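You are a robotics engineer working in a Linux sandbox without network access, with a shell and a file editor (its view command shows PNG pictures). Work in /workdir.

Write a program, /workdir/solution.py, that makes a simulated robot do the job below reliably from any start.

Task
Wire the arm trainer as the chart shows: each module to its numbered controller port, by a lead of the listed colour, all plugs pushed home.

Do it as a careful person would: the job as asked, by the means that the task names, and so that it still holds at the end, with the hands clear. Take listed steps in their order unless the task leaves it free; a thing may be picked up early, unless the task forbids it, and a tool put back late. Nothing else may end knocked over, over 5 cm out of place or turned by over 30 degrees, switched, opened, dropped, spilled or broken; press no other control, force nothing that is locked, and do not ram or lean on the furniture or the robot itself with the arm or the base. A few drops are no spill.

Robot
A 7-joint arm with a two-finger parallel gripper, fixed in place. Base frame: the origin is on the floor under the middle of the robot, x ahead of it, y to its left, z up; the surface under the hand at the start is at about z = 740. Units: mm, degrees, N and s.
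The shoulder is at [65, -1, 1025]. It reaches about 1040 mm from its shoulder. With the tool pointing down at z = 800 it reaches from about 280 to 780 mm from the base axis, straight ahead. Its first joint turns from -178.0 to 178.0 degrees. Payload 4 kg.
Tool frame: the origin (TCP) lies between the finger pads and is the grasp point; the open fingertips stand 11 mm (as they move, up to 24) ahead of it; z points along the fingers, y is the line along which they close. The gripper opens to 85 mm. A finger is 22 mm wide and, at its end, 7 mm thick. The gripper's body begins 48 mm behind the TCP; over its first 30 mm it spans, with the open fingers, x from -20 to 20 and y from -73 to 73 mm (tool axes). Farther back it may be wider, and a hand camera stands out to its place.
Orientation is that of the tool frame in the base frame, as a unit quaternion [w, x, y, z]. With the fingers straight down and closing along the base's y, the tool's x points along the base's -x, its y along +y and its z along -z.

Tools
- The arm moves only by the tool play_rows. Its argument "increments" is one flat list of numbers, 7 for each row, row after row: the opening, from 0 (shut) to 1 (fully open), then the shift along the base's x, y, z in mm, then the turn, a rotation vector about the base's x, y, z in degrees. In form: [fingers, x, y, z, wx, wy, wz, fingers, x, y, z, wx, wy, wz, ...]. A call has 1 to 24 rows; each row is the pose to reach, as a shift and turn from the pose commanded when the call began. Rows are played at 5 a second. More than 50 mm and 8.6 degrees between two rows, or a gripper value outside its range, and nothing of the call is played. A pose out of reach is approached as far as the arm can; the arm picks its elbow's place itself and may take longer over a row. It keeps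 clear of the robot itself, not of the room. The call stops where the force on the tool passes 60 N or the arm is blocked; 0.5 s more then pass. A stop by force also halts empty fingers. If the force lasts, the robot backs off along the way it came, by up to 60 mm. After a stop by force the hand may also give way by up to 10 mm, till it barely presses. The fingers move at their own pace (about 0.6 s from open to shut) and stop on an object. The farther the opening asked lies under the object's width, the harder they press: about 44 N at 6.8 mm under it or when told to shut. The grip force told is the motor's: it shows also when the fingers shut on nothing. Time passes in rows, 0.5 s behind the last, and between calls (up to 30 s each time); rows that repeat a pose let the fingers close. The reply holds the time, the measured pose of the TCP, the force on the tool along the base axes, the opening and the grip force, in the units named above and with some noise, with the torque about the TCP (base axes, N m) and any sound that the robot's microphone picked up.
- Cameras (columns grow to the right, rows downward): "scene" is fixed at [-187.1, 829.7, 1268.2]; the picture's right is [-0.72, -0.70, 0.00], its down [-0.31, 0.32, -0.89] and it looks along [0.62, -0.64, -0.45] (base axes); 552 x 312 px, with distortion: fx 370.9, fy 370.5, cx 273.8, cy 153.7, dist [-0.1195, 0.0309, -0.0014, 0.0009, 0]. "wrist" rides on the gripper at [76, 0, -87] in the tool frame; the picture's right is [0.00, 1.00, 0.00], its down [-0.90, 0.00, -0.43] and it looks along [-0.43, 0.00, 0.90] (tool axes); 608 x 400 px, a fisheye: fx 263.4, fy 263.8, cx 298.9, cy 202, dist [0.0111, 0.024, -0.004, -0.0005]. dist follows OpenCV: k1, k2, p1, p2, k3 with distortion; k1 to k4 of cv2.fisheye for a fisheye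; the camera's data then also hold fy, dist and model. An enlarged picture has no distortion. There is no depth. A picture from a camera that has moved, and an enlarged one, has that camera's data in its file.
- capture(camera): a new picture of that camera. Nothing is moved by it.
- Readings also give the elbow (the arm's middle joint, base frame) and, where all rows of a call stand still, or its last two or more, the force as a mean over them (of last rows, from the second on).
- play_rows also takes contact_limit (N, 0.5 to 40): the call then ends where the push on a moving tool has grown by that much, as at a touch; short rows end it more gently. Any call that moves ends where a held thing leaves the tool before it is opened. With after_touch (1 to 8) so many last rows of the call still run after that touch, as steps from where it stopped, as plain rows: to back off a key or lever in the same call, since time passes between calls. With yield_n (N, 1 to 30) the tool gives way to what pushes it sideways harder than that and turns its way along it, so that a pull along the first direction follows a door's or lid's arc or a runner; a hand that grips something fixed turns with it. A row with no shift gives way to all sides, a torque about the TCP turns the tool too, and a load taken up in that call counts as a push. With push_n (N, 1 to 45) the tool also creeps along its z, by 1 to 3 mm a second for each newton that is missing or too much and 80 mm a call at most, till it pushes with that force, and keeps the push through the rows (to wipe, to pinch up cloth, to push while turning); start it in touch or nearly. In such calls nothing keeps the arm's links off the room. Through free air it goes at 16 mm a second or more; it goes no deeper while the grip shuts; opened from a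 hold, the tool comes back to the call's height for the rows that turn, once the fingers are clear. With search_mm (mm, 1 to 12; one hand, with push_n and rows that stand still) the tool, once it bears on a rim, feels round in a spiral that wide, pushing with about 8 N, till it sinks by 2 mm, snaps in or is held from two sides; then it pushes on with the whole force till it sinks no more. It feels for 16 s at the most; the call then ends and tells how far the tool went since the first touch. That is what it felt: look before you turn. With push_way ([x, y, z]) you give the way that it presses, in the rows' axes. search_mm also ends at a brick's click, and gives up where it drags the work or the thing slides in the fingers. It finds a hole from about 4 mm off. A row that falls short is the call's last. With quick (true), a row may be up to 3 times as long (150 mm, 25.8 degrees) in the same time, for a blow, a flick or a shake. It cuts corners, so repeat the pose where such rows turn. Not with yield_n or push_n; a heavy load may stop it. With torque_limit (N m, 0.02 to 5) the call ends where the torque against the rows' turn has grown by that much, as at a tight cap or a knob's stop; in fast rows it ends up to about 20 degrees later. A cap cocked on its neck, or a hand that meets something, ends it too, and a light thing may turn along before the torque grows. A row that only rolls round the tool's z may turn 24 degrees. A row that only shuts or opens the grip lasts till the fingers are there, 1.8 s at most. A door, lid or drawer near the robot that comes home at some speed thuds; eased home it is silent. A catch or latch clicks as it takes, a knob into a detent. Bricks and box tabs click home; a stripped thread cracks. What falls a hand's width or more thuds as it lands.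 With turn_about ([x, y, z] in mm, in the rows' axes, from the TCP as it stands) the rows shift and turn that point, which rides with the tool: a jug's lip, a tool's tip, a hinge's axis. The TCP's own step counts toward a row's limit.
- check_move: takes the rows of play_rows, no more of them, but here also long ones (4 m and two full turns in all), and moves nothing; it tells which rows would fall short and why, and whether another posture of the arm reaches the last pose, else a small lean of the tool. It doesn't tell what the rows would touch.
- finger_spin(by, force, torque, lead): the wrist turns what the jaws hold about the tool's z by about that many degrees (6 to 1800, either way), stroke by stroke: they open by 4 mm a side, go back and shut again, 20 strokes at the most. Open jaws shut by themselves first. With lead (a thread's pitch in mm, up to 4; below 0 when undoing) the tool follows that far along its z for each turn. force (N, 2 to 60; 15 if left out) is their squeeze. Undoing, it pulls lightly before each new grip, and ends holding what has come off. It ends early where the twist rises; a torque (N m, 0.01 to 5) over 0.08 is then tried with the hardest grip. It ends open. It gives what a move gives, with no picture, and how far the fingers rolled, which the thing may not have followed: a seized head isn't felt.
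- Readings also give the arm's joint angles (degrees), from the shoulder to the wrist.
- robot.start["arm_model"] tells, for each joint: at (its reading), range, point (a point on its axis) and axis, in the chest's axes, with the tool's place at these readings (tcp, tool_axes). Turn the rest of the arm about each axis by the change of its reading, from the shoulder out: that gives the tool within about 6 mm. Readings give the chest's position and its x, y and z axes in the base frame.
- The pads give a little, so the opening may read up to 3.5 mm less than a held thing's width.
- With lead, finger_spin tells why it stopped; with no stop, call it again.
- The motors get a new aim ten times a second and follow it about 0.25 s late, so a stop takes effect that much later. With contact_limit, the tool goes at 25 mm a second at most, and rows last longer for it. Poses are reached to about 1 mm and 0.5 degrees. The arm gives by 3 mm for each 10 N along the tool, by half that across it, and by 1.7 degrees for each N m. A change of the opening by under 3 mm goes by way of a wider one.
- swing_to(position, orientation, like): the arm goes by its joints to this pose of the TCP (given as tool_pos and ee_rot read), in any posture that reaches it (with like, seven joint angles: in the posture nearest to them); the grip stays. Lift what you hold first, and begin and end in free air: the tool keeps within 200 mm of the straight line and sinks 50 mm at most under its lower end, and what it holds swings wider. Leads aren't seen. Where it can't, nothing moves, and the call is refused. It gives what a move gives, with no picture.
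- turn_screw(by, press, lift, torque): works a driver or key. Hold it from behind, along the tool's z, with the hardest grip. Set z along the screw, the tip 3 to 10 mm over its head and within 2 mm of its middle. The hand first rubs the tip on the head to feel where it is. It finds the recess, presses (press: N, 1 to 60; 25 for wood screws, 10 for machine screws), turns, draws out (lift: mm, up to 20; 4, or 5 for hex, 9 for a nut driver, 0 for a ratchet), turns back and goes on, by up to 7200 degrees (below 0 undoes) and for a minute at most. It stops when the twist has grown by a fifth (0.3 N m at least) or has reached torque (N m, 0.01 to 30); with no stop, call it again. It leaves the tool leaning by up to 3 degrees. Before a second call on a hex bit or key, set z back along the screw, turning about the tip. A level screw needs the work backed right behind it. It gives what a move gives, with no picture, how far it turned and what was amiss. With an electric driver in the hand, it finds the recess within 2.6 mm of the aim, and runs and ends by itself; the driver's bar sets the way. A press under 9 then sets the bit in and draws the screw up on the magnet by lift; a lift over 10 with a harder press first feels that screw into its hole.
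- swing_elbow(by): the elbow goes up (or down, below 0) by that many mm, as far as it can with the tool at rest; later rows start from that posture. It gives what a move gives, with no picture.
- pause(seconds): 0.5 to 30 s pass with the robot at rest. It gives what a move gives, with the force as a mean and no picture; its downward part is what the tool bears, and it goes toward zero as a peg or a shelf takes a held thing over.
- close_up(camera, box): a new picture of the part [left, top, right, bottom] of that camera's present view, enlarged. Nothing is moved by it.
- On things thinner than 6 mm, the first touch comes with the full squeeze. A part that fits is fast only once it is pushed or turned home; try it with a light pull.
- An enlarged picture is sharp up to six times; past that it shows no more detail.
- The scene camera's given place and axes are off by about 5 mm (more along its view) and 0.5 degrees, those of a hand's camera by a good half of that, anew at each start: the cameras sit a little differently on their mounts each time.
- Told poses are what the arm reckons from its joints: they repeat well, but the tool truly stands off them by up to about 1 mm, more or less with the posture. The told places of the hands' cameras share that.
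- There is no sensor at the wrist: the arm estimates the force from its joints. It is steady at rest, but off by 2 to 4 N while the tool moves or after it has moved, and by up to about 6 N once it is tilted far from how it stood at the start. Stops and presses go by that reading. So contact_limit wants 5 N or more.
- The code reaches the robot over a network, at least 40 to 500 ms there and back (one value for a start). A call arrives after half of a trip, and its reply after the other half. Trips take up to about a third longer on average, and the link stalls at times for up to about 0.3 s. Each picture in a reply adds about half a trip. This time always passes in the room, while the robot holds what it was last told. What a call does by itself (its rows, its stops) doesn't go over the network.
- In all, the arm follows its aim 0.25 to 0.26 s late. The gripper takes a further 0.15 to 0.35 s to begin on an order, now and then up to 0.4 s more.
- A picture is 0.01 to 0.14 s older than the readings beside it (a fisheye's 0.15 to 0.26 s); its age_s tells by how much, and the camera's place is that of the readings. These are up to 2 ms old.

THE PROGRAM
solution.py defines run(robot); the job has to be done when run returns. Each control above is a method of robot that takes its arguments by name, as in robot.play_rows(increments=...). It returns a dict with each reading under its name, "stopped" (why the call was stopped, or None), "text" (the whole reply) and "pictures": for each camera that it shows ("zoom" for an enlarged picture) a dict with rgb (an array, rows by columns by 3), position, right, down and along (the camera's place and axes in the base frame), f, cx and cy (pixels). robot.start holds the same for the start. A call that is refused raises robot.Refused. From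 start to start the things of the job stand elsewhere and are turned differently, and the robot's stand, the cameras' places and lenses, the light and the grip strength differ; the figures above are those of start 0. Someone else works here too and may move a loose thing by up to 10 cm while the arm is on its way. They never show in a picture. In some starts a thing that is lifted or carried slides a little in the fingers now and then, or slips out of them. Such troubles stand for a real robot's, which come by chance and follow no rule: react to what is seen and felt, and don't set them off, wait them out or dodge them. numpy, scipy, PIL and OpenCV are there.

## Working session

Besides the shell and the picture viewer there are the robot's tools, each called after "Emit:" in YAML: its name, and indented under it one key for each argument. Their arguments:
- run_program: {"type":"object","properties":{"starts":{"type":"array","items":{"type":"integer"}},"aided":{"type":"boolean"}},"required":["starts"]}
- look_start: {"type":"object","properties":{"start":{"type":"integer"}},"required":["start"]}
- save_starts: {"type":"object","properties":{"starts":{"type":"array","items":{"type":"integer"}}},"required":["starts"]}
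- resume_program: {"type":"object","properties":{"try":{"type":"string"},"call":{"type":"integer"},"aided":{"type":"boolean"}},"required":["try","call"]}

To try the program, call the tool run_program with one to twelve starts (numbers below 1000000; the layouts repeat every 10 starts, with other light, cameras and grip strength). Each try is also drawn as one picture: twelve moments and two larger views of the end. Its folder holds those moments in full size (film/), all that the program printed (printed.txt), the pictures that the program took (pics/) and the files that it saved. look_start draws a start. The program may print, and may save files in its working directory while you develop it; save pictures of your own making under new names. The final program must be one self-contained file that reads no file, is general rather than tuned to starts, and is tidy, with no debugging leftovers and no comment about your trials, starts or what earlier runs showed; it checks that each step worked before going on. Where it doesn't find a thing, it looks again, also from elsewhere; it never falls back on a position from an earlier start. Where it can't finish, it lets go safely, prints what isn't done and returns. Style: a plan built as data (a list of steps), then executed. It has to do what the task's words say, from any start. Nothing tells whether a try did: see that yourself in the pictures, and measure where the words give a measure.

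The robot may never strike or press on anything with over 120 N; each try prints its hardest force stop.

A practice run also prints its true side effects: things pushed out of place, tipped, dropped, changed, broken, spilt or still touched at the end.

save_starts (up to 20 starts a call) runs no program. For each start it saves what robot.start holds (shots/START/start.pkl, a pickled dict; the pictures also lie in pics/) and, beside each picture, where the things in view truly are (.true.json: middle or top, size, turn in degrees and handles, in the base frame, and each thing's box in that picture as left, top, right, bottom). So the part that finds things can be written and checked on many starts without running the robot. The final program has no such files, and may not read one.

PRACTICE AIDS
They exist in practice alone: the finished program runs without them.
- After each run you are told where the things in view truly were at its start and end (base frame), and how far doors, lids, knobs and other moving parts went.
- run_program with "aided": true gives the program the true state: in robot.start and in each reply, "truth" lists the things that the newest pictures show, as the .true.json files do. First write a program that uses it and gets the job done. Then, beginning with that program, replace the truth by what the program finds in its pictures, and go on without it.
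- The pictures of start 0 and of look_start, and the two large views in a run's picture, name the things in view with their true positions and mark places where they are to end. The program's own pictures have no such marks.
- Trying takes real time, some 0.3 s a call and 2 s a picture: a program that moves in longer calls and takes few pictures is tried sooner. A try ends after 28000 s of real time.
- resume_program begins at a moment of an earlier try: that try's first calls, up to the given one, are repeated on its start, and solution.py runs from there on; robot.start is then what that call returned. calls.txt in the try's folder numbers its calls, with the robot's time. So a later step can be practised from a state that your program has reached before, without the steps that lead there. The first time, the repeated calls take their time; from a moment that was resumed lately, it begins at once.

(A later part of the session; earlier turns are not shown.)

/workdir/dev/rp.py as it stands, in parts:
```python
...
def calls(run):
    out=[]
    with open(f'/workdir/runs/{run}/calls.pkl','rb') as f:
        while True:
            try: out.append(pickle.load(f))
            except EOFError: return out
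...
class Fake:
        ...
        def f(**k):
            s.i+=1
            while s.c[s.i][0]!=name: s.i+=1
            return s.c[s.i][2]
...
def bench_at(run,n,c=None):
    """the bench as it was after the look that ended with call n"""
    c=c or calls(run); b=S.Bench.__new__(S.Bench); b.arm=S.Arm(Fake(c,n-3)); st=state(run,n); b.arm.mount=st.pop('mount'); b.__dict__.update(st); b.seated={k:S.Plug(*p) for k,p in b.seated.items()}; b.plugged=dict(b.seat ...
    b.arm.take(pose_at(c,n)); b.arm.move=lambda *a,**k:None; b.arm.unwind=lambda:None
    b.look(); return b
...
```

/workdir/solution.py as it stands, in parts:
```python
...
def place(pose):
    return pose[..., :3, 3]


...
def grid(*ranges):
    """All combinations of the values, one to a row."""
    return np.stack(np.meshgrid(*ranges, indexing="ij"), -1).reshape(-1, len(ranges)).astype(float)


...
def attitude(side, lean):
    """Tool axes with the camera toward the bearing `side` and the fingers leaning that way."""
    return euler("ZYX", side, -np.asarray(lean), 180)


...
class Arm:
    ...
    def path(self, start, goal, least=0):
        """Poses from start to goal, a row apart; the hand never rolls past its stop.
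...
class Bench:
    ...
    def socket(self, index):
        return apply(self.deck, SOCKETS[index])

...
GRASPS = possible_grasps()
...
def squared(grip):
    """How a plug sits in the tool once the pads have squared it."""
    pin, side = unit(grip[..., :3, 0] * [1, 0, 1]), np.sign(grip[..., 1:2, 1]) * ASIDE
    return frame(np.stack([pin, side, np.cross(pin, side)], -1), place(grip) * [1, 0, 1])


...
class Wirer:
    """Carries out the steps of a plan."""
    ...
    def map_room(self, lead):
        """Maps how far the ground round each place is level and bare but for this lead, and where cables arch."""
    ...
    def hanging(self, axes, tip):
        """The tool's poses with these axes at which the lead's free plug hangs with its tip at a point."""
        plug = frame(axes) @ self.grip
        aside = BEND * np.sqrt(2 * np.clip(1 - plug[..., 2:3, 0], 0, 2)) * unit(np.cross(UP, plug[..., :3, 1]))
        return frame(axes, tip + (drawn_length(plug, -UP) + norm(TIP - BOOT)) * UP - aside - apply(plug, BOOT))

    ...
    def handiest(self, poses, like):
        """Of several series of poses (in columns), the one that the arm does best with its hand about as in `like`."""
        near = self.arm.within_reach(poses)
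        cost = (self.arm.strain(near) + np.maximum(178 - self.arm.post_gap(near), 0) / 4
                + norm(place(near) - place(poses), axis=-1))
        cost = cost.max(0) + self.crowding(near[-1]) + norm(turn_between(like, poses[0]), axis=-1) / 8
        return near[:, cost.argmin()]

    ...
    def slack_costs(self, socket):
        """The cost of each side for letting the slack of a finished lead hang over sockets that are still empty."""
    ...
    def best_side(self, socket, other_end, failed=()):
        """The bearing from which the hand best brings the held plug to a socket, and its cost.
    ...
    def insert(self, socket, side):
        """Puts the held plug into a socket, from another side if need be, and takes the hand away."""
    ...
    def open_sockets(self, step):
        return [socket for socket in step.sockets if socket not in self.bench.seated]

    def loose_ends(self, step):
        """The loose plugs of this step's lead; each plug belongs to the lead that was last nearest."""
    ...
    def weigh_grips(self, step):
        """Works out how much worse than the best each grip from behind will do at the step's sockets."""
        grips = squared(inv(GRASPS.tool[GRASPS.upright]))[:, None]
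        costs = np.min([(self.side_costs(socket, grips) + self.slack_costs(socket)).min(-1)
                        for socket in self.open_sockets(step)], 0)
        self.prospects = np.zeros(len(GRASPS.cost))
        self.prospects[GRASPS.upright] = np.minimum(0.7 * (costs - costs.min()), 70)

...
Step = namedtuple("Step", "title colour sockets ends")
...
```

```bash
cd /workdir/dev; cat rp.py | head -90; sed -n 1,40p sides4.py; cat ../src/hook.py
```

```text
"""offline helpers: S = the built solution, calls(run) = recorded calls"""
import sys,os,pickle,numpy as np,cv2
os.makedirs('/tmp/rp',exist_ok=True); os.chdir('/tmp/rp'); sys.path.insert(0,'/workdir')
import solution as S
from numpy.linalg import inv,norm
np.set_printoptions(precision=2,suppress=True,linewidth=200)
def calls(run):
    out=[]
    with open(f'/workdir/runs/{run}/calls.pkl','rb') as f:
        while True:
            try: out.append(pickle.load(f))
            except EOFError: return out
def state(run,n=None):
    fs=sorted(f for f in os.listdir(f'/workdir/runs/{run}') if f.startswith('state') and (n is None or int(f[5:9])<=n))
    return pickle.load(open(f'/workdir/runs/{run}/{fs[-1]}','rb'))
def view(c,n,mount=np.eye(4)):
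    v=S.View.of(list(c[n][2]['pictures'].values())[0]); v.pose=v.pose@mount; return v
class Fake:
    class Refused(Exception): pass
    def __init__(s,c,at=0): s.c=c; s.start=c[0][2]; s.i=at
    def __getattr__(s,name):
        def f(**k):
            s.i+=1
            while s.c[s.i][0]!=name: s.i+=1
            return s.c[s.i][2]
        return f
def pose_at(c,n):
    while not(isinstance(c[n][2],dict) and 'tool_pos' in c[n][2]): n-=1
    return c[n][2]
def bench_at(run,n,c=None):
    """the bench as it was after the look that ended with call n"""
    c=c or calls(run); b=S.Bench.__new__(S.Bench); b.arm=S.Arm(Fake(c,n-3)); st=state(run,n); b.arm.mount=st.pop('mount'); b.__dict__.update(st); b.seated={k:S.Plug(*p) for k,p in b.seated.items()}; b.plugged=dict(b.seated)
    b.arm.take(pose_at(c,n)); b.arm.move=lambda *a,**k:None; b.arm.unwind=lambda:None
    b.look(); return b
def sheet(ims,n,W,out='a',names=None):
    ims=[cv2.resize(i if i.ndim==3 else cv2.cvtColor(i,cv2.COLOR_GRAY2RGB),(W,int(i.shape[0]*W/i.shape[1])),interpolation=cv2.INTER_AREA if i.shape[1]>W else cv2.INTER_LINEAR) for i in ims]
    for i,t in zip(ims,names or []): cv2.putText(i,str(t),(3,12),0,0.45,(255,0,255),1)
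    rows=[]
    for k in range(0,len(ims),n):
        r=ims[k:k+n]; H=max(i.shape[0] for i in r); r=np.hstack([np.pad(i,((0,H-i.shape[0]),(0,0),(0,0))) for i in r]); rows.append(np.pad(r,((0,0),(0,n*W-r.shape[1]),(0,0))))
    cv2.imwrite(f'/workdir/v/{out}.png',np.vstack(rows)[...,::-1])
import sys; sys.path.insert(0,'/workdir/dev')
from rp import *
out=pickle.load(open('/tmp/rp/sides.pkl','rb'))
pairs=[(4,12),(0,14),(1,13),(2,18),(3,10),(5,11),(9,15),(8,16),(7,17),(6,19)]
mate={**dict(pairs),**{b:a for a,b in pairs}}
W,R,K,T=[float(x) for x in sys.argv[1:5]]
for sock,rows in out.items():
    i=[k for k,p in enumerate(pairs) if sock in p][0]; empty=S.SOCKETS[[s for p in pairs[i+1:] for s in p]].reshape(-1,3)
    res=[]
    for run,used,ms,rel,base,lc,hid in rows:
        start,end=S.SOCKETS[sock],S.SOCKETS[mate[sock]]; slack=K*(284-norm(end-start)); t=np.linspace(T,1-T,9)[:,None,None]
        loops=(1-t)**2*((1+2*t)*start-3*t*slack*S.heading(rel))+t**2*((3-2*t)*end-3*(1-t)*slack*S.heading(float(ms)))
        lc=W*np.exp(-(S.level_distance(loops[...,None,:],empty).min(0)/R)**2).sum(-1)
        j=(base+lc).argmin(); far=abs(S.wrap(rel-rel[j]))>45
        res.append(f'{used:.0f}>{rel[j]:.0f}({(base+lc)[far].min()-(base+lc)[j]:.0f})')
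    print(sock,' '.join(res))


# ---- development hooks (not part of the final program)
import time as _time, pickle as _pickle, traceback as _tb
_LOG = open("log.txt", "w"); _N = [0, 0]; _T0 = _time.time(); _ARM = [None]
def _fmt(x):
    if isinstance(x, np.ndarray): return str(np.round(x.astype(float), 2).tolist())
    if isinstance(x, (float, np.floating)): return f"{x:.2f}"
    return str(x)
def dbg(*a):
    print(f"[{_N[0]}]", *map(_fmt, a), file=_LOG, flush=True)
def dbg2(*a): dbg("  ..", *a)
def dbg_top(bench):
    im = bench.top.rgb.copy()
    for p in bench.loose:
        a, b = np.rint(bench.top.project(apply(p.pose, [[0, 0, 0], [40, 0, 0]]))).astype(int).tolist()
        cv2.arrowedLine(im, a, b, (255, 0, 255), 1); cv2.putText(im, str(p.strand), a, 0, 0.5, (255, 255, 255), 1)
    cv2.imwrite(f"top{_N[0]:04d}.jpg", im[80:-80, 130:-130, ::-1], [1, 88])
    state = {k: v for k, v in bench.__dict__.items() if k in ("home", "deck", "gains", "marks")}
    state["mount"] = bench.arm.mount; state["seated"] = {k: tuple(p) for k, p in bench.seated.items()}
    _pickle.dump(state, open(f"state{_N[0]:04d}.pkl", "wb"))
class _Rec:
    def __init__(s, robot):
        s.robot = robot; s.start = robot.start; s.Refused = robot.Refused
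        s.f = open("calls.pkl", "wb"); _pickle.dump(("start", {}, robot.start), s.f)
    def __getattr__(s, name):
        def call(**k):
            _N[0] += 1
            try: r = getattr(s.robot, name)(**k)
            except s.Refused as e:
                dbg("REFUSED", name, e); _pickle.dump((name, k, str(e)), s.f); raise
            _pickle.dump((name, k, r), s.f); s.f.flush()
            if "tool_pos" in r:
                extra = [l for l in r["text"].split("\n") if l.startswith(("heard", "stopped", "out of"))]
                dbg2(name, len(k.get("increments", [])) // 7, "t", r["t"], "real", int(_time.time() - _T0), "p", r["tool_pos"], "F", r["force"], "o", r["opening"], "q", np.round(r["joint angles"]).astype(int).tolist(), *[e[:90] for e in extra])
            return r
        return call
_run = run
def run(robot):
    try: _run(_Rec(robot))
    except Exception:
        dbg("CRASH", _tb.format_exc()); print("CRASH")
    dbg("END cpu", _time.process_time(), "real", _time.time() - _T0)
_LIMIT = [9, 5400]
def dbg_seated(b):
    for s in b.plugged:
        if (s in b.seated) != bool(b.still_seated(s)): dbg("UNSEATED" if s in b.seated else "RESEATED", s)
def dbg_trouble(w, trouble):
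    dbg("TROUBLE", trouble); _N[1] += 1
    if _N[1] >= _LIMIT[0]: w.patience = 0; dbg("ABORT")
def dbg_round(w):
    if _time.time() - _T0 > _LIMIT[1] and w.patience > 0: w.patience = 0; dbg("ABORT")
def dbg_grip(w):
    if "truth" not in w.arm.robot.start or w.colour not in ("orange", "yellow"): return
    held = w.arm.pose @ w.grip
    sv = View.of(w.arm.robot.start["pictures"]["scene"]); px = sv.project(place(held)); h = 70 * sv.scale(place(held))
    try: r = w.arm.call("close_up", camera="scene", box=[int(max(px[0] - h, 0)), int(max(px[1] - h, 0)), int(min(px[0] + h, 552)), int(min(px[1] + h, 312))])
    except Trouble: return
    ts = [t for t in r["truth"] if t["name"] == w.colour + " plug"]
    if ts:
        t = min(ts, key=lambda t: norm(np.array(t["centre"]) - place(held)))
        dbg("   TRUE", apply(inv(held), np.array(t["centre"], float)) - [3, 0, 0], "tilt", t["tilt"], "est", np.degrees(np.arccos(-held[2, 0])), "force", w.arm.reply["finger_force"])
```

```bash
cd /workdir; sed -i 's/_LIMIT = \[9, 5400\]/_LIMIT = [12, 6300]/' src/hook.py; python build.py; ls runs | tail -12; cd dev; cat > smoke.py <<'E'
import sys; sys.path.insert(0,'/workdir/dev')
from rp import *
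import glob,time
run=[os.path.basename(d) for d in sorted(glob.glob('/workdir/runs/024*'))][1]
c=calls(run); ns=sorted(int(f[5:9]) for f in os.listdir(f'/workdir/runs/{run}') if f.startswith('state'))
for n in (ns[3],ns[-2]):
    b=bench_at(run,n,c)
    pairs=[(4,12),(0,14),(1,13),(2,18),(3,10),(5,11),(9,15),(8,16),(7,17),(6,19)]
    p=[p for p in pairs if (p[0] in b.seated)!=(p[1] in b.seated)]
    print(n,sorted(b.seated),p,[q.colour for q in b.loose])
    if not p: continue
    p=p[0]; a=p[0] if p[0] in b.seated else p[1]; col=b.seated[a].colour
    step=S.Step('x',col,p,(tuple(S.place(b.deck)),)*2)
    w=S.Wirer(b.arm,b,[step]); w.anchor=a; lead=w.loose_ends(step); w.map_room(lead); t=time.time(); w.weigh_grips(step); print(w.prospects[S.GRASPS.upright],time.time()-t)
    s,=w.open_sockets(step); w.grip=S.squared(inv(S.GRASPS.tool[5])); print(w.slack_costs(s), w.best_side(s,b.socket(a)))
    axes=S.attitude(*S.grid(np.arange(0,360,10),(-35,0,30)).T)
    print(w.handiest(np.array([w.hanging(axes,np.array(x,float)) for x in ([100,400,760],[100,400,850])]),b.arm.pose)[:,:3,3])
E
python smoke.py; python -m pyflakes ../solution.py 2>&1 | head
```

```text
1870 lines
023_start55
023_start59
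024_start60
024_start61
024_start62
024_start63
024_start64
024_start65
024_start66
024_start67
024_start68
024_start69
67 [np.int64(12)] [(4, 12)] ['red', 'red', 'red', 'red', 'orange', 'orange', 'orange', 'orange', 'yellow', 'yellow', 'yellow', 'yellow', 'green', 'green', 'green', 'blue', 'blue', 'blue', 'blue']
[0.   0.   0.   0.   0.   0.36 0.36 0.36 0.36 0.36 1.71 1.71 1.71 1.71 1.71 1.71 1.71 1.71 1.71 1.71] 0.13132905960083008
[ 25.16  18.9   13.08   7.98   4.86   2.98   1.77   1.15   1.06   1.58   3.5    8.58  18.9   33.64  47.98  61.4   73.66  89.09 104.89 111.01 112.96 109.58 100.42  89.6   81.26  75.63  70.13  63.94
  63.55  57.66  50.7   44.13  38.    31.86  29.44  27.89] (np.int64(90), np.float64(1.864097766927763))
[[ 157.94  378.91 1044.61]
 [ 157.94  378.91 1134.61]]
795 [np.int64(0), np.int64(1), np.int64(2), np.int64(3), np.int64(4), np.int64(5), np.int64(7), np.int64(8), np.int64(9), np.int64(10), np.int64(11), np.int64(12), np.int64(13), np.int64(14), np.int64(15), np.int64(16), np.int64(17), np.int64(18), np.int64(19)] [(6, 19)] ['orange', 'yellow', 'blue']
[0. 0. 0. 0. 0. 0. 0. 0. 0. 0. 0. 0. 0. 0. 0. 0. 0. 0. 0. 0.] 0.12382721900939941
[0. 0. 0. 0. 0. 0. 0. 0. 0. 0. 0. 0. 0. 0. 0. 0. 0. 0. 0. 0. 0. 0. 0. 0. 0. 0. 0. 0. 0. 0. 0. 0. 0. 0. 0. 0.] (np.int64(240), np.float64(9.865788545005628))
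[[ 157.94  378.91 1044.61]
 [ 157.94  378.91 1134.61]]
python3.13: No module named pyflakes
```

Emit:
run_program:
  starts: [70,71,72,73,74,75,76,77,78,79]

```text
start 70: the program ran to its end; ended at 1522 s after 701 calls; force stops 0; side effects: none; picture: runs/025_start70/film.png
truly, at the start (base frame, mm): orange lead middle [334.0, 578.0, 753.0]; orange plug middle [386.0, 497.0, 756.0], turned -40.0 degrees; orange plug middle [413.0, 523.0, 756.0], turned -50.0 degrees; orange lead middle [894.0, 101.0, 753.0]; orange plug middle [815.0, 155.0, 756.0], turned -43.0 degrees; orange plug middle [842.0, 182.0, 756.0], turned -48.0 degrees; yellow lead middle [178.0, 428.0, 753.0]; yellow plug middle [230.0, 347.0, 756.0], turned -40.0 degrees; yellow plug middle [257.0, 373.0, 756.0], turned -50.0 degrees; yellow lead middle [738.0, -49.0, 753.0]; yellow plug middle [660.0, 5.0, 756.0], turned -43.0 degrees; yellow plug middle [687.0, 32.0, 756.0], turned -48.0 degrees; blue lead middle [386.0, 628.0, 753.0]; blue lead middle [790.0, 1.0, 753.0]; blue plug middle [711.0, 55.0, 756.0], turned -41.0 degrees; blue plug middle [739.0, 82.0, 756.0], turned -46.0 degrees
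truly, at the end (base frame, mm): orange lead middle [535.0, 381.0, 806.0]; orange plug middle [499.0, 334.0, 790.0], turned -31.0 degrees; orange plug middle [608.0, 368.0, 790.0], turned 123.0 degrees; orange lead middle [502.0, 357.0, 807.0]; orange plug middle [552.0, 279.0, 790.0], turned -140.0 degrees; orange plug middle [532.0, 447.0, 790.0], turned 142.0 degrees; yellow lead middle [619.0, 243.0, 809.0]; yellow plug middle [605.0, 225.0, 790.0], turned -170.0 degrees; yellow plug middle [684.0, 289.0, 790.0], turned 127.0 degrees; yellow lead middle [660.0, 230.0, 810.0]; yellow plug middle [579.0, 252.0, 791.0], turned -51.0 degrees; yellow plug middle [761.0, 210.0, 790.0], turned -7.0 degrees; blue lead middle [430.0, 303.0, 820.0]; blue plug middle [449.0, 368.0, 790.0], turned -37.0 degrees; blue plug middle [495.0, 278.0, 790.0], turned -50.0 degrees; blue lead middle [615.0, 192.0, 824.0]

start 71: the program ran to its end; ended at 1568 s after 696 calls; force stops 0; side effects: none; picture: runs/025_start71/film.png
truly, at the start (base frame, mm): orange lead middle [331.0, 567.0, 753.0]; orange plug middle [385.0, 487.0, 756.0], turned -39.0 degrees; orange plug middle [412.0, 514.0, 756.0], turned -48.0 degrees; orange lead middle [903.0, 103.0, 753.0]; orange plug middle [822.0, 156.0, 756.0], turned -41.0 degrees; orange plug middle [849.0, 183.0, 756.0], turned -47.0 degrees; yellow lead middle [179.0, 414.0, 753.0]; yellow plug middle [233.0, 334.0, 756.0], turned -39.0 degrees; yellow plug middle [260.0, 361.0, 756.0], turned -48.0 degrees; yellow lead middle [751.0, -51.0, 753.0]; yellow plug middle [670.0, 2.0, 756.0], turned -41.0 degrees; yellow plug middle [697.0, 29.0, 756.0], turned -47.0 degrees; blue lead middle [382.0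, 618.0, 753.0]; blue plug middle [436.0, 538.0, 756.0], turned -38.0 degrees; blue plug middle [462.0, 565.0, 756.0], turned -47.0 degrees; blue lead middle [801.0, 1.0, 753.0]
truly, at the end (base frame, mm): orange lead middle [538.0, 372.0, 801.0]; orange plug middle [503.0, 326.0, 790.0], turned -58.0 degrees; orange plug middle [611.0, 363.0, 790.0], turned 126.0 degrees; orange lead middle [546.0, 353.0, 801.0]; orange plug middle [557.0, 273.0, 790.0], turned -161.0 degrees; orange plug middle [533.0, 440.0, 790.0], turned 138.0 degrees; yellow lead middle [619.0, 282.0, 823.0]; yellow plug middle [611.0, 220.0, 790.0], turned -99.0 degrees; yellow plug middle [689.0, 286.0, 790.0], turned 137.0 degrees; yellow lead middle [670.0, 203.0, 807.0]; yellow plug middle [767.0, 209.0, 790.0], turned -54.0 degrees; yellow plug middle [584.0, 246.0, 790.0], turned -40.0 degrees; blue lead middle [480.0, 357.0, 849.0]; blue plug middle [452.0, 359.0, 790.0], turned -41.0 degrees; blue plug middle [501.0, 270.0, 790.0], turned -123.0 degrees; blue lead middle [626.0, 199.0, 827.0]

start 72: the program ran to its end; ended at 1783 s after 793 calls; force stops 0; side effects: none; picture: runs/025_start72/film.png
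truly, at the start (base frame, mm): orange lead middle [367.0, 526.0, 753.0]; orange plug middle [424.0, 448.0, 756.0], turned -37.0 degrees; orange plug middle [449.0, 476.0, 756.0], turned -46.0 degrees; orange lead middle [954.0, 82.0, 753.0]; orange plug middle [872.0, 132.0, 756.0], turned -39.0 degrees; orange plug middle [898.0, 160.0, 756.0], turned -45.0 degrees; yellow lead middle [221.0, 368.0, 753.0]; yellow plug middle [277.0, 290.0, 756.0], turned -37.0 degrees; yellow plug middle [303.0, 318.0, 756.0], turned -46.0 degrees; yellow lead middle [807.0, -76.0, 753.0]; yellow plug middle [726.0, -27.0, 756.0], turned -39.0 degrees; yellow plug middle [751.0, 1.0, 756.0], turned -45.0 degrees; blue lead middle [416.0, 579.0, 753.0]; blue plug middle [473.0, 501.0, 756.0], turned -36.0 degrees; blue plug middle [498.0, 529.0, 756.0], turned -45.0 degrees; blue lead middle [856.0, -24.0, 753.0]
truly, at the end (base frame, mm): orange lead middle [615.0, 344.0, 812.0]; orange plug middle [654.0, 332.0, 790.0], turned -112.0 degrees; orange plug middle [547.0, 292.0, 790.0], turned -59.0 degrees; orange lead middle [557.0, 317.0, 833.0]; orange plug middle [573.0, 407.0, 790.0], turned -41.0 degrees; orange plug middle [603.0, 240.0, 790.0], turned 112.0 degrees; yellow lead middle [715.0, 237.0, 796.0]; yellow plug middle [659.0, 189.0, 790.0], turned -171.0 degrees; yellow plug middle [734.0, 258.0, 790.0], turned -119.0 degrees; yellow lead middle [732.0, 213.0, 806.0]; yellow plug middle [631.0, 215.0, 790.0], turned -161.0 degrees; yellow plug middle [815.0, 183.0, 790.0], turned 50.0 degrees; blue lead middle [523.0, 326.0, 827.0]; blue plug middle [495.0, 322.0, 790.0], turned -41.0 degrees; blue plug middle [546.0, 235.0, 790.0], turned -121.0 degrees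; blue lead middle [681.0, 165.0, 815.0]

start 73: the program ran to its end; ended at 1208 s after 461 calls; force stops 1, the hardest at 205 N; side effects: none; picture: runs/025_start73/film.png
truly, at the start (base frame, mm): orange lead middle [389.0, 501.0, 753.0]; orange plug middle [443.0, 421.0, 756.0], turned -39.0 degrees; orange plug middle [470.0, 448.0, 756.0], turned -48.0 degrees; orange lead middle [961.0, 37.0, 753.0]; orange plug middle [881.0, 90.0, 756.0], turned -41.0 degrees; orange plug middle [908.0, 117.0, 756.0], turned -46.0 degrees; yellow lead middle [237.0, 347.0, 753.0]; yellow plug middle [291.0, 267.0, 756.0], turned -39.0 degrees; yellow plug middle [318.0, 294.0, 756.0], turned -48.0 degrees; yellow lead middle [809.0, -116.0, 753.0]; yellow plug middle [729.0, -64.0, 756.0], turned -41.0 degrees; yellow plug middle [756.0, -37.0, 756.0], turned -46.0 degrees; blue lead middle [440.0, 552.0, 753.0]; blue plug middle [494.0, 472.0, 756.0], turned -37.0 degrees; blue plug middle [520.0, 499.0, 756.0], turned -46.0 degrees; blue lead middle [860.0, -65.0, 753.0]
truly, at the end (base frame, mm): orange lead middle [572.0, 358.0, 806.0]; orange plug middle [537.0, 309.0, 791.0], turned -63.0 degrees; orange plug middle [646.0, 343.0, 790.0], turned 128.0 degrees; orange lead middle [961.0, 37.0, 753.0]; orange plug middle [881.0, 90.0, 756.0], turned 23.0 degrees; orange plug middle [908.0, 117.0, 756.0], turned 24.0 degrees; yellow lead middle [232.0, 353.0, 753.0]; yellow plug middle [289.0, 268.0, 756.0], turned 155.0 degrees; yellow plug middle [295.0, 297.0, 756.0], turned 121.0 degrees; yellow lead middle [809.0, -116.0, 753.0]; yellow plug middle [729.0, -64.0, 756.0], turned 23.0 degrees; yellow plug middle [756.0, -37.0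, 756.0], turned 26.0 degrees; blue lead middle [538.0, 340.0, 834.0]; blue plug middle [487.0, 342.0, 791.0], turned -91.0 degrees; blue plug middle [534.0, 252.0, 790.0], turned -121.0 degrees; blue lead middle [860.0, -65.0, 753.0]
Not done: row 2 of the chart (green lead).
Not done: row 3 of the chart (orange lead).
Not done: row 5 of the chart (yellow lead).
Not done: row 10 of the chart (red lead).
Not done: row 4 of the chart (yellow lead).
Not done: row 9 of the chart (blue lead).

start 74: the program ran to its end; ended at 1781 s after 771 calls; force stops 0; side effects: none; picture: runs/025_start74/film.png
truly, at the start (base frame, mm): orange lead middle [376.0, 476.0, 753.0]; orange plug middle [430.0, 396.0, 756.0], turned -39.0 degrees; orange plug middle [457.0, 423.0, 756.0], turned -48.0 degrees; orange lead middle [946.0, 10.0, 753.0]; orange plug middle [866.0, 63.0, 756.0], turned -41.0 degrees; orange plug middle [893.0, 90.0, 756.0], turned -47.0 degrees; yellow lead middle [224.0, 323.0, 753.0]; yellow plug middle [278.0, 243.0, 756.0], turned -39.0 degrees; yellow plug middle [304.0, 270.0, 756.0], turned -48.0 degrees; yellow lead middle [794.0, -143.0, 753.0]; yellow plug middle [714.0, -90.0, 756.0], turned -41.0 degrees; yellow plug middle [741.0, -63.0, 756.0], turned -47.0 degrees; blue lead middle [427.0, 527.0, 753.0]; blue plug middle [481.0, 447.0, 756.0], turned -38.0 degrees; blue plug middle [508.0, 474.0, 756.0], turned -47.0 degrees; blue lead middle [845.0, -92.0, 753.0]
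truly, at the end (base frame, mm): orange lead middle [581.0, 286.0, 806.0]; orange plug middle [547.0, 235.0, 790.0], turned -61.0 degrees; orange plug middle [655.0, 271.0, 790.0], turned 111.0 degrees; orange lead middle [547.0, 263.0, 836.0]; orange plug middle [601.0, 181.0, 790.0], turned -126.0 degrees; orange plug middle [577.0, 349.0, 790.0], turned -47.0 degrees; yellow lead middle [669.0, 195.0, 810.0]; yellow plug middle [655.0, 128.0, 790.0], turned -89.0 degrees; yellow plug middle [733.0, 194.0, 790.0], turned 129.0 degrees; yellow lead middle [717.0, 129.0, 805.0]; yellow plug middle [628.0, 155.0, 790.0], turned -161.0 degrees; yellow plug middle [811.0, 116.0, 790.0], turned -50.0 degrees; blue lead middle [530.0, 270.0, 828.0]; blue plug middle [496.0, 267.0, 790.0], turned -41.0 degrees; blue plug middle [545.0, 179.0, 790.0], turned -121.0 degrees; blue lead middle [674.0, 104.0, 823.0]

start 75: the program ran to its end; ended at 1699 s after 725 calls; force stops 0; side effects: none; picture: runs/025_start75/film.png
truly, at the start (base frame, mm): orange lead middle [329.0, 499.0, 753.0]; orange plug middle [383.0, 419.0, 756.0], turned -39.0 degrees; orange plug middle [410.0, 446.0, 756.0], turned -48.0 degrees; orange lead middle [901.0, 35.0, 753.0]; orange plug middle [820.0, 87.0, 756.0], turned -41.0 degrees; orange plug middle [847.0, 114.0, 756.0], turned -47.0 degrees; yellow lead middle [177.0, 346.0, 753.0]; yellow plug middle [231.0, 266.0, 756.0], turned -39.0 degrees; yellow plug middle [258.0, 293.0, 756.0], turned -48.0 degrees; yellow lead middle [749.0, -119.0, 753.0]; yellow plug middle [668.0, -66.0, 756.0], turned -41.0 degrees; yellow plug middle [695.0, -39.0, 756.0], turned -47.0 degrees; blue lead middle [380.0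, 550.0, 753.0]; blue plug middle [434.0, 470.0, 756.0], turned -38.0 degrees; blue plug middle [461.0, 497.0, 756.0], turned -47.0 degrees; blue lead middle [799.0, -67.0, 753.0]
truly, at the end (base frame, mm): orange lead middle [572.0, 302.0, 809.0]; orange plug middle [609.0, 296.0, 790.0], turned -109.0 degrees; orange plug middle [501.0, 259.0, 790.0], turned -60.0 degrees; orange lead middle [507.0, 281.0, 837.0]; orange plug middle [555.0, 206.0, 790.0], turned -151.0 degrees; orange plug middle [531.0, 373.0, 790.0], turned -36.0 degrees; yellow lead middle [618.0, 210.0, 806.0]; yellow plug middle [609.0, 152.0, 790.0], turned -108.0 degrees; yellow plug middle [687.0, 218.0, 790.0], turned 116.0 degrees; yellow lead middle [676.0, 132.0, 836.0]; yellow plug middle [582.0, 179.0, 791.0], turned 50.0 degrees; yellow plug middle [765.0, 141.0, 790.0], turned -51.0 degrees; blue lead middle [507.0, 294.0, 810.0]; blue plug middle [450.0, 291.0, 790.0], turned -42.0 degrees; blue plug middle [499.0, 202.0, 790.0], turned -123.0 degrees; blue lead middle [636.0, 126.0, 817.0]

start 76: the program ran to its end; ended at 1837 s after 831 calls; force stops 0; side effects: none; picture: runs/025_start76/film.png
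truly, at the start (base frame, mm): orange lead middle [404.0, 486.0, 753.0]; orange plug middle [458.0, 407.0, 756.0], turned -39.0 degrees; orange plug middle [485.0, 434.0, 756.0], turned -48.0 degrees; orange lead middle [977.0, 24.0, 753.0]; orange plug middle [897.0, 76.0, 756.0], turned -41.0 degrees; orange plug middle [923.0, 104.0, 756.0], turned -46.0 degrees; yellow lead middle [253.0, 333.0, 753.0]; yellow plug middle [307.0, 253.0, 756.0], turned -39.0 degrees; yellow plug middle [334.0, 280.0, 756.0], turned -48.0 degrees; yellow lead middle [826.0, -130.0, 753.0]; yellow plug middle [745.0, -78.0, 756.0], turned -41.0 degrees; yellow plug middle [772.0, -50.0, 756.0], turned -46.0 degrees; blue lead middle [455.0, 538.0, 753.0]; blue plug middle [509.0, 458.0, 756.0], turned -37.0 degrees; blue plug middle [536.0, 485.0, 756.0], turned -46.0 degrees; blue lead middle [876.0, -79.0, 753.0]
truly, at the end (base frame, mm): orange lead middle [653.0, 237.0, 810.0]; orange plug middle [684.0, 284.0, 790.0], turned 117.0 degrees; orange plug middle [577.0, 247.0, 790.0], turned -65.0 degrees; orange lead middle [580.0, 271.0, 830.0]; orange plug middle [606.0, 361.0, 790.0], turned -55.0 degrees; orange plug middle [631.0, 194.0, 790.0], turned 109.0 degrees; yellow lead middle [697.0, 177.0, 803.0]; yellow plug middle [685.0, 140.0, 791.0], turned -175.0 degrees; yellow plug middle [763.0, 207.0, 790.0], turned 125.0 degrees; yellow lead middle [714.0, 151.0, 822.0]; yellow plug middle [658.0, 167.0, 793.0], turned -46.0 degrees; yellow plug middle [841.0, 130.0, 791.0], turned -55.0 degrees; blue lead middle [574.0, 278.0, 828.0]; blue plug middle [525.0, 279.0, 790.0], turned -111.0 degrees; blue plug middle [574.0, 190.0, 790.0], turned -45.0 degrees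; blue lead middle [677.0, 111.0, 827.0]

start 77: the program ran to its end; ended at 991 s after 358 calls; force stops 1, the hardest at 326 N; side effects: none; picture: runs/025_start77/film.png
truly, at the start (base frame, mm): orange lead middle [403.0, 499.0, 753.0]; orange plug middle [457.0, 419.0, 756.0], turned -38.0 degrees; orange plug middle [484.0, 446.0, 756.0], turned -48.0 degrees; orange lead middle [976.0, 37.0, 753.0]; orange plug middle [896.0, 90.0, 756.0], turned -41.0 degrees; orange plug middle [923.0, 117.0, 756.0], turned -46.0 degrees; yellow lead middle [252.0, 345.0, 753.0]; yellow plug middle [306.0, 265.0, 756.0], turned -38.0 degrees; yellow plug middle [333.0, 292.0, 756.0], turned -48.0 degrees; yellow lead middle [825.0, -117.0, 753.0]; yellow plug middle [771.0, -37.0, 756.0], turned -46.0 degrees; blue lead middle [453.0, 550.0, 753.0]; blue plug middle [508.0, 471.0, 756.0], turned -37.0 degrees; blue plug middle [534.0, 498.0, 756.0], turned -46.0 degrees; blue lead middle [876.0, -65.0, 753.0]; blue plug middle [795.0, -13.0, 756.0], turned -40.0 degrees
truly, at the end (base frame, mm): orange lead middle [655.0, 250.0, 810.0]; orange plug middle [686.0, 295.0, 790.0], turned 130.0 degrees; orange plug middle [579.0, 258.0, 791.0], turned -60.0 degrees; orange lead middle [980.0, 36.0, 753.0]; orange plug middle [900.0, 88.0, 756.0], turned -36.0 degrees; orange plug middle [925.0, 115.0, 756.0], turned -42.0 degrees; yellow lead middle [257.0, 345.0, 753.0]; yellow plug middle [311.0, 264.0, 756.0], turned -41.0 degrees; yellow plug middle [335.0, 290.0, 756.0], turned -50.0 degrees; yellow lead middle [828.0, -118.0, 753.0]; yellow plug middle [748.0, -66.0, 756.0], turned -36.0 degrees; yellow plug middle [774.0, -39.0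, 756.0], turned -46.0 degrees; blue lead middle [451.0, 516.0, 753.0]; blue plug middle [485.0, 406.0, 756.0], turned 31.0 degrees; blue plug middle [563.0, 547.0, 747.0], turned 4.0 degrees; blue lead middle [879.0, -67.0, 753.0]
Not done: row 7 of the chart (blue lead).
Not done: row 2 of the chart (green lead).
Not done: row 3 of the chart (orange lead).
Not done: row 5 of the chart (yellow lead).
Not done: row 10 of the chart (red lead).
Not done: row 4 of the chart (yellow lead).
Not done: row 9 of the chart (blue lead).

start 78: the program ran to its end; ended at 1856 s after 713 calls; force stops 0; side effects: none; picture: runs/025_start78/film.png
truly, at the start (base frame, mm): orange lead middle [326.0, 500.0, 753.0]; orange plug middle [382.0, 422.0, 756.0], turned -37.0 degrees; orange plug middle [408.0, 449.0, 756.0], turned -47.0 degrees; orange lead middle [909.0, 51.0, 753.0]; orange plug middle [828.0, 101.0, 756.0], turned -40.0 degrees; orange plug middle [854.0, 129.0, 756.0], turned -45.0 degrees; yellow lead middle [179.0, 343.0, 753.0]; yellow plug middle [234.0, 264.0, 756.0], turned -37.0 degrees; yellow plug middle [260.0, 292.0, 756.0], turned -47.0 degrees; yellow lead middle [762.0, -107.0, 753.0]; yellow plug middle [680.0, -56.0, 756.0], turned -40.0 degrees; blue lead middle [376.0, 552.0, 753.0]; blue plug middle [432.0, 474.0, 756.0], turned -36.0 degrees; blue plug middle [458.0, 502.0, 756.0], turned -45.0 degrees; blue lead middle [811.0, -54.0, 753.0]; green lead middle [228.0, 395.0, 753.0]
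truly, at the end (base frame, mm): orange lead middle [575.0, 249.0, 822.0]; orange plug middle [611.0, 304.0, 790.0], turned 127.0 degrees; orange plug middle [504.0, 264.0, 790.0], turned -65.0 degrees; orange lead middle [524.0, 275.0, 822.0]; orange plug middle [560.0, 212.0, 791.0], turned -66.0 degrees; orange plug middle [531.0, 379.0, 790.0], turned 127.0 degrees; yellow lead middle [622.0, 226.0, 835.0]; yellow plug middle [615.0, 160.0, 790.0], turned -98.0 degrees; yellow plug middle [691.0, 229.0, 790.0], turned 128.0 degrees; yellow lead middle [675.0, 142.0, 806.0]; yellow plug middle [587.0, 186.0, 790.0], turned 10.0 degrees; yellow plug middle [772.0, 153.0, 790.0], turned -51.0 degrees; blue lead middle [498.0, 296.0, 827.0]; blue plug middle [452.0, 295.0, 790.0], turned -102.0 degrees; blue plug middle [503.0, 208.0, 790.0], turned -44.0 degrees; blue lead middle [589.0, 104.0, 819.0]

start 79: the program ran to its end; ended at 1501 s after 651 calls; force stops 0; side effects: none; picture: runs/025_start79/film.png
truly, at the start (base frame, mm): orange lead middle [322.0, 567.0, 753.0]; orange plug middle [377.0, 488.0, 756.0], turned -38.0 degrees; orange plug middle [403.0, 515.0, 756.0], turned -47.0 degrees; orange lead middle [899.0, 110.0, 753.0]; orange plug middle [818.0, 162.0, 756.0], turned -41.0 degrees; orange plug middle [844.0, 189.0, 756.0], turned -46.0 degrees; yellow lead middle [172.0, 412.0, 753.0]; yellow plug middle [227.0, 333.0, 756.0], turned -38.0 degrees; yellow plug middle [253.0, 360.0, 756.0], turned -47.0 degrees; yellow lead middle [749.0, -45.0, 753.0]; yellow plug middle [668.0, 6.0, 756.0], turned -41.0 degrees; yellow plug middle [694.0, 34.0, 756.0], turned -46.0 degrees; blue lead middle [372.0,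 619.0, 753.0]; blue plug middle [427.0, 540.0, 756.0], turned -37.0 degrees; blue plug middle [453.0, 567.0, 756.0], turned -46.0 degrees; blue lead middle [799.0, 7.0, 753.0]
truly, at the end (base frame, mm): orange lead middle [530.0, 380.0, 806.0]; orange plug middle [496.0, 329.0, 790.0], turned -61.0 degrees; orange plug middle [604.0, 367.0, 790.0], turned 126.0 degrees; orange lead middle [502.0, 365.0, 846.0]; orange plug middle [525.0, 444.0, 790.0], turned 95.0 degrees; orange plug middle [551.0, 277.0, 790.0], turned 29.0 degrees; yellow lead middle [612.0, 288.0, 831.0]; yellow plug middle [605.0, 224.0, 790.0], turned -100.0 degrees; yellow plug middle [683.0, 291.0, 790.0], turned 128.0 degrees; yellow lead middle [662.0, 198.0, 815.0]; yellow plug middle [762.0, 215.0, 790.0], turned -51.0 degrees; yellow plug middle [578.0, 250.0, 790.0], turned -41.0 degrees; blue lead middle [477.0, 361.0, 840.0]; blue plug middle [445.0, 361.0, 790.0], turned -41.0 degrees; blue plug middle [494.0, 273.0, 790.0], turned -120.0 degrees; blue lead middle [588.0, 173.0, 811.0]
```

```bash
cd /workdir; for s in 73 77; do echo == $s; grep -n "TROUBLE\|SHORT\|SWING\|ABORT\|HOOKED\|STEP\|REFUSED" runs/025_start$s/log.txt | cut -c1-260; done
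```

```text
== 73
14:[13] SWING [516.1, 106.4, 1065.5] from [516.1, 106.4, 1065.5] [36.1, 14.3, 38.6, 91.3, -22.1, 67.8, 53.1]
70:[24] STEP row 8 of the chart (green lead) [[0.0, -21.0, 0.0], [-25.0, -107.0, 0.0]] [[-275.0, -53.0, -24.0], [-276.0, -91.0, -24.0]]
233:[91] STEP row 6 of the chart (red lead) [[-76.0, -21.0, 0.0], [85.0, -107.0, 0.0]] [[-276.0, 19.0, -24.0], [-276.0, -19.0, -24.0]]
360:[142] STEP row 1 of the chart (orange lead) [[-76.0, 21.0, 0.0], [-25.0, 123.0, 0.0]] [[-276.0, 52.0, -24.0], [-276.0, 90.0, -24.0]]
400:[167] SWING [515.9, 105.6, 1066.9] from [515.9, 105.6, 1066.9] [38.1, 14.0, 40.8, 91.8, -22.2, 67.2, 53.7]
494:[195] STEP row 7 of the chart (blue lead) [[-38.0, -21.0, 0.0], [-135.0, 8.0, 0.0]] [[-276.0, 163.0, -24.0], [-276.0, 125.0, -24.0]]
630:[247] STEP row 2 of the chart (green lead) [[-38.0, 21.0, 0.0], [-135.0, -107.0, 0.0]] [[275.0, 91.0, -24.0], [275.0, 53.0, -24.0]]
725:[292] SWING [515.9, 106.0, 1066.6] from [515.9, 106.0, 1066.6] [35.7, 13.9, 37.9, 91.5, -21.7, 67.3, 52.4]
774:[304] TROUBLE the fingers didn't close on the plug alone
821:[317] TROUBLE the fingers didn't close on the plug alone
870:[331] TROUBLE the fingers didn't close on the plug alone
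919:[345] TROUBLE the fingers didn't close on the plug alone
973:[358] TROUBLE the fingers didn't close on the plug alone
1022:[372] TROUBLE the fingers didn't close on the plug alone
1070:[386] TROUBLE the fingers didn't close on the plug alone
1121:[400] TROUBLE the fingers didn't close on the plug alone
1175:[414] TROUBLE the fingers didn't close on the plug alone
1222:[427] TROUBLE the fingers didn't close on the plug alone
1260:[433] STEP row 3 of the chart (orange lead) [[0.0, 21.0, 0.0], [-135.0, 123.0, 0.0]] [[322.0, 153.0, -24.0], [323.0, 115.0, -24.0]]
1272:[441] TROUBLE the fingers didn't close on the plug alone
1321:[455] TROUBLE the fingers didn't close on the plug alone
1322:[455] ABORT
1359:[461] STEP row 5 of the chart (yellow lead) [[76.0, 21.0, 0.0], [85.0, 123.0, 0.0]] [[-221.0, -185.0, -24.0], [-222.0, -147.0, -24.0]]
1360:[461] STEP row 10 of the chart (red lead) [[76.0, -21.0, 0.0], [195.0, -107.0, 0.0]] [[329.0, -173.0, -24.0], [328.0, -135.0, -24.0]]
1361:[461] STEP row 4 of the chart (yellow lead) [[38.0, 21.0, 0.0], [195.0, 123.0, 0.0]] [[327.0, -101.0, -24.0], [327.0, -63.0, -24.0]]
1362:[461] STEP row 9 of the chart (blue lead) [[38.0, -21.0, 0.0], [195.0, 8.0, 0.0]] [[325.0, 9.0, -24.0], [326.0, -29.0, -24.0]]
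1363:[461] STEP row 2 of the chart (green lead) [[-38.0, 21.0, 0.0], [-135.0, -107.0, 0.0]] [[324.0, 81.0, -24.0], [324.0, 43.0, -24.0]]
1364:[461] STEP row 3 of the chart (orange lead) [[0.0, 21.0, 0.0], [-135.0, 123.0, 0.0]] [[322.0, 153.0, -24.0], [323.0, 115.0, -24.0]]
1365:[461] STEP row 5 of the chart (yellow lead) [[76.0, 21.0, 0.0], [85.0, 123.0, 0.0]] [[-221.0, -185.0, -24.0], [-222.0, -147.0, -24.0]]
1366:[461] STEP row 10 of the chart (red lead) [[76.0, -21.0, 0.0], [195.0, -107.0, 0.0]] [[329.0, -173.0, -24.0], [328.0, -135.0, -24.0]]
1367:[461] STEP row 4 of the chart (yellow lead) [[38.0, 21.0, 0.0], [195.0, 123.0, 0.0]] [[327.0, -101.0, -24.0], [327.0, -63.0, -24.0]]
1368:[461] STEP row 9 of the chart (blue lead) [[38.0, -21.0, 0.0], [195.0, 8.0, 0.0]] [[325.0, 9.0, -24.0], [326.0, -29.0, -24.0]]
1369:[461] STEP row 2 of the chart (green lead) [[-38.0, 21.0, 0.0], [-135.0, -107.0, 0.0]] [[324.0, 81.0, -24.0], [324.0, 43.0, -24.0]]
1370:[461] STEP row 3 of the chart (orange lead) [[0.0, 21.0, 0.0], [-135.0, 123.0, 0.0]] [[322.0, 153.0, -24.0], [323.0, 115.0, -24.0]]
1371:[461] STEP row 5 of the chart (yellow lead) [[76.0, 21.0, 0.0], [85.0, 123.0, 0.0]] [[-221.0, -185.0, -24.0], [-222.0, -147.0, -24.0]]
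1372:[461] STEP row 10 of the chart (red lead) [[76.0, -21.0, 0.0], [195.0, -107.0, 0.0]] [[329.0, -173.0, -24.0], [328.0, -135.0, -24.0]]
1373:[461] STEP row 4 of the chart (yellow lead) [[38.0, 21.0, 0.0], [195.0, 123.0, 0.0]] [[327.0, -101.0, -24.0], [327.0, -63.0, -24.0]]
1374:[461] STEP row 9 of the chart (blue lead) [[38.0, -21.0, 0.0], [195.0, 8.0, 0.0]] [[325.0, 9.0, -24.0], [326.0, -29.0, -24.0]]
== 77
68:[23] STEP row 8 of the chart (green lead) [[0.0, -21.0, 0.0], [-25.0, -107.0, 0.0]] [[-275.0, -53.0, -24.0], [-275.0, -91.0, -24.0]]
116:[53] SWING [530.9, 105.1, 1066.7] from [530.9, 105.1, 1066.7] [40.2, 17.5, 46.5, 88.7, -26.0, 70.0, 56.7]
201:[81] STEP row 6 of the chart (red lead) [[-76.0, -21.0, 0.0], [85.0, -107.0, 0.0]] [[-276.0, 19.0, -24.0], [-276.0, -19.0, -24.0]]
326:[132] STEP row 1 of the chart (orange lead) [[-76.0, 21.0, 0.0], [-25.0, 123.0, 0.0]] [[-275.0, 91.0, -24.0], [-275.0, 53.0, -24.0]]
426:[181] SWING [530.6, 106.1, 1066.7] from [530.6, 106.1, 1066.7] [34.9, 16.1, 38.7, 89.1, -23.5, 68.4, 53.9]
458:[185] STEP row 7 of the chart (blue lead) [[-38.0, -21.0, 0.0], [-135.0, 8.0, 0.0]] [[-275.0, 163.0, -24.0], [-275.0, 125.0, -24.0]]
470:[193] TROUBLE the fingers didn't close on the plug alone
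517:[207] TROUBLE the fingers didn't close on the plug alone
564:[221] TROUBLE the fingers didn't close on the plug alone
615:[237] TROUBLE the fingers didn't close on the plug alone
663:[251] TROUBLE the fingers didn't close on the plug alone
711:[265] TROUBLE the fingers didn't close on the plug alone
760:[279] TROUBLE the fingers didn't close on the plug alone
808:[293] TROUBLE the fingers didn't close on the plug alone
857:[308] TROUBLE the fingers didn't close on the plug alone
905:[322] TROUBLE the fingers didn't close on the plug alone
953:[336] TROUBLE the fingers didn't close on the plug alone
957:[339] SWING [437.8, 195.9, 1066.7] from [437.8, 195.9, 1066.7] [64.3, 5.9, 46.8, 100.5, -13.5, 61.4, 32.4]
1003:[351] TROUBLE the fingers didn't close on the plug alone
1004:[351] ABORT
1008:[354] SWING [623.9, 14.4, 1065.7] from [623.9, 14.4, 1065.7] [-25.6, 32.0, -37.3, 67.9, 8.6, 73.2, 38.8]
1043:[358] STEP row 2 of the chart (green lead) [[-38.0, 21.0, 0.0], [-135.0, -107.0, 0.0]] [[270.0, 89.0, -24.0], [270.0, 51.0, -24.0]]
1044:[358] STEP row 3 of the chart (orange lead) [[0.0, 21.0, 0.0], [-135.0, 123.0, 0.0]] [[270.0, 161.0, -24.0], [270.0, 123.0, -24.0]]
1045:[358] STEP row 5 of the chart (yellow lead) [[76.0, 21.0, 0.0], [85.0, 123.0, 0.0]] [[-279.0, -127.0, -24.0], [-279.0, -165.0, -24.0]]
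1046:[358] STEP row 10 of the chart (red lead) [[76.0, -21.0, 0.0], [195.0, -107.0, 0.0]] [[270.0, -126.0, -24.0], [270.0, -164.0, -24.0]]
1047:[358] STEP row 4 of the chart (yellow lead) [[38.0, 21.0, 0.0], [195.0, 123.0, 0.0]] [[270.0, -54.0, -24.0], [270.0, -92.0, -24.0]]
1048:[358] STEP row 9 of the chart (blue lead) [[38.0, -21.0, 0.0], [195.0, 8.0, 0.0]] [[270.0, 18.0, -24.0], [270.0, -20.0, -24.0]]
1049:[358] STEP row 7 of the chart (blue lead) [[-38.0, -21.0, 0.0], [-135.0, 8.0, 0.0]] [[-280.0, 160.0, -24.0], [-280.0, 122.0, -24.0]]
1050:[358] STEP row 2 of the chart (green lead) [[-38.0, 21.0, 0.0], [-135.0, -107.0, 0.0]] [[270.0, 89.0, -24.0], [270.0, 51.0, -24.0]]
1051:[358] STEP row 3 of the chart (orange lead) [[0.0, 21.0, 0.0], [-135.0, 123.0, 0.0]] [[270.0, 161.0, -24.0], [270.0, 123.0, -24.0]]
1052:[358] STEP row 5 of the chart (yellow lead) [[76.0, 21.0, 0.0], [85.0, 123.0, 0.0]] [[-279.0, -127.0, -24.0], [-279.0, -165.0, -24.0]]
1053:[358] STEP row 10 of the chart (red lead) [[76.0, -21.0, 0.0], [195.0, -107.0, 0.0]] [[270.0, -126.0, -24.0], [270.0, -164.0, -24.0]]
1054:[358] STEP row 4 of the chart (yellow lead) [[38.0, 21.0, 0.0], [195.0, 123.0, 0.0]] [[270.0, -54.0, -24.0], [270.0, -92.0, -24.0]]
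1055:[358] STEP row 9 of the chart (blue lead) [[38.0, -21.0, 0.0], [195.0, 8.0, 0.0]] [[270.0, 18.0, -24.0], [270.0, -20.0, -24.0]]
1056:[358] STEP row 7 of the chart (blue lead) [[-38.0, -21.0, 0.0], [-135.0, 8.0, 0.0]] [[-280.0, 160.0, -24.0], [-280.0, 122.0, -24.0]]
1057:[358] STEP row 2 of the chart (green lead) [[-38.0, 21.0, 0.0], [-135.0, -107.0, 0.0]] [[270.0, 89.0, -24.0], [270.0, 51.0, -24.0]]
1058:[358] STEP row 3 of the chart (orange lead) [[0.0, 21.0, 0.0], [-135.0, 123.0, 0.0]] [[270.0, 161.0, -24.0], [270.0, 123.0, -24.0]]
1059:[358] STEP row 5 of the chart (yellow lead) [[76.0, 21.0, 0.0], [85.0, 123.0, 0.0]] [[-279.0, -127.0, -24.0], [-279.0, -165.0, -24.0]]
1060:[358] STEP row 10 of the chart (red lead) [[76.0, -21.0, 0.0], [195.0, -107.0, 0.0]] [[270.0, -126.0, -24.0], [270.0, -164.0, -24.0]]
1061:[358] STEP row 4 of the chart (yellow lead) [[38.0, 21.0, 0.0], [195.0, 123.0, 0.0]] [[270.0, -54.0, -24.0], [270.0, -92.0, -24.0]]
1062:[358] STEP row 9 of the chart (blue lead) [[38.0, -21.0, 0.0], [195.0, 8.0, 0.0]] [[270.0, 18.0, -24.0], [270.0, -20.0, -24.0]]
```

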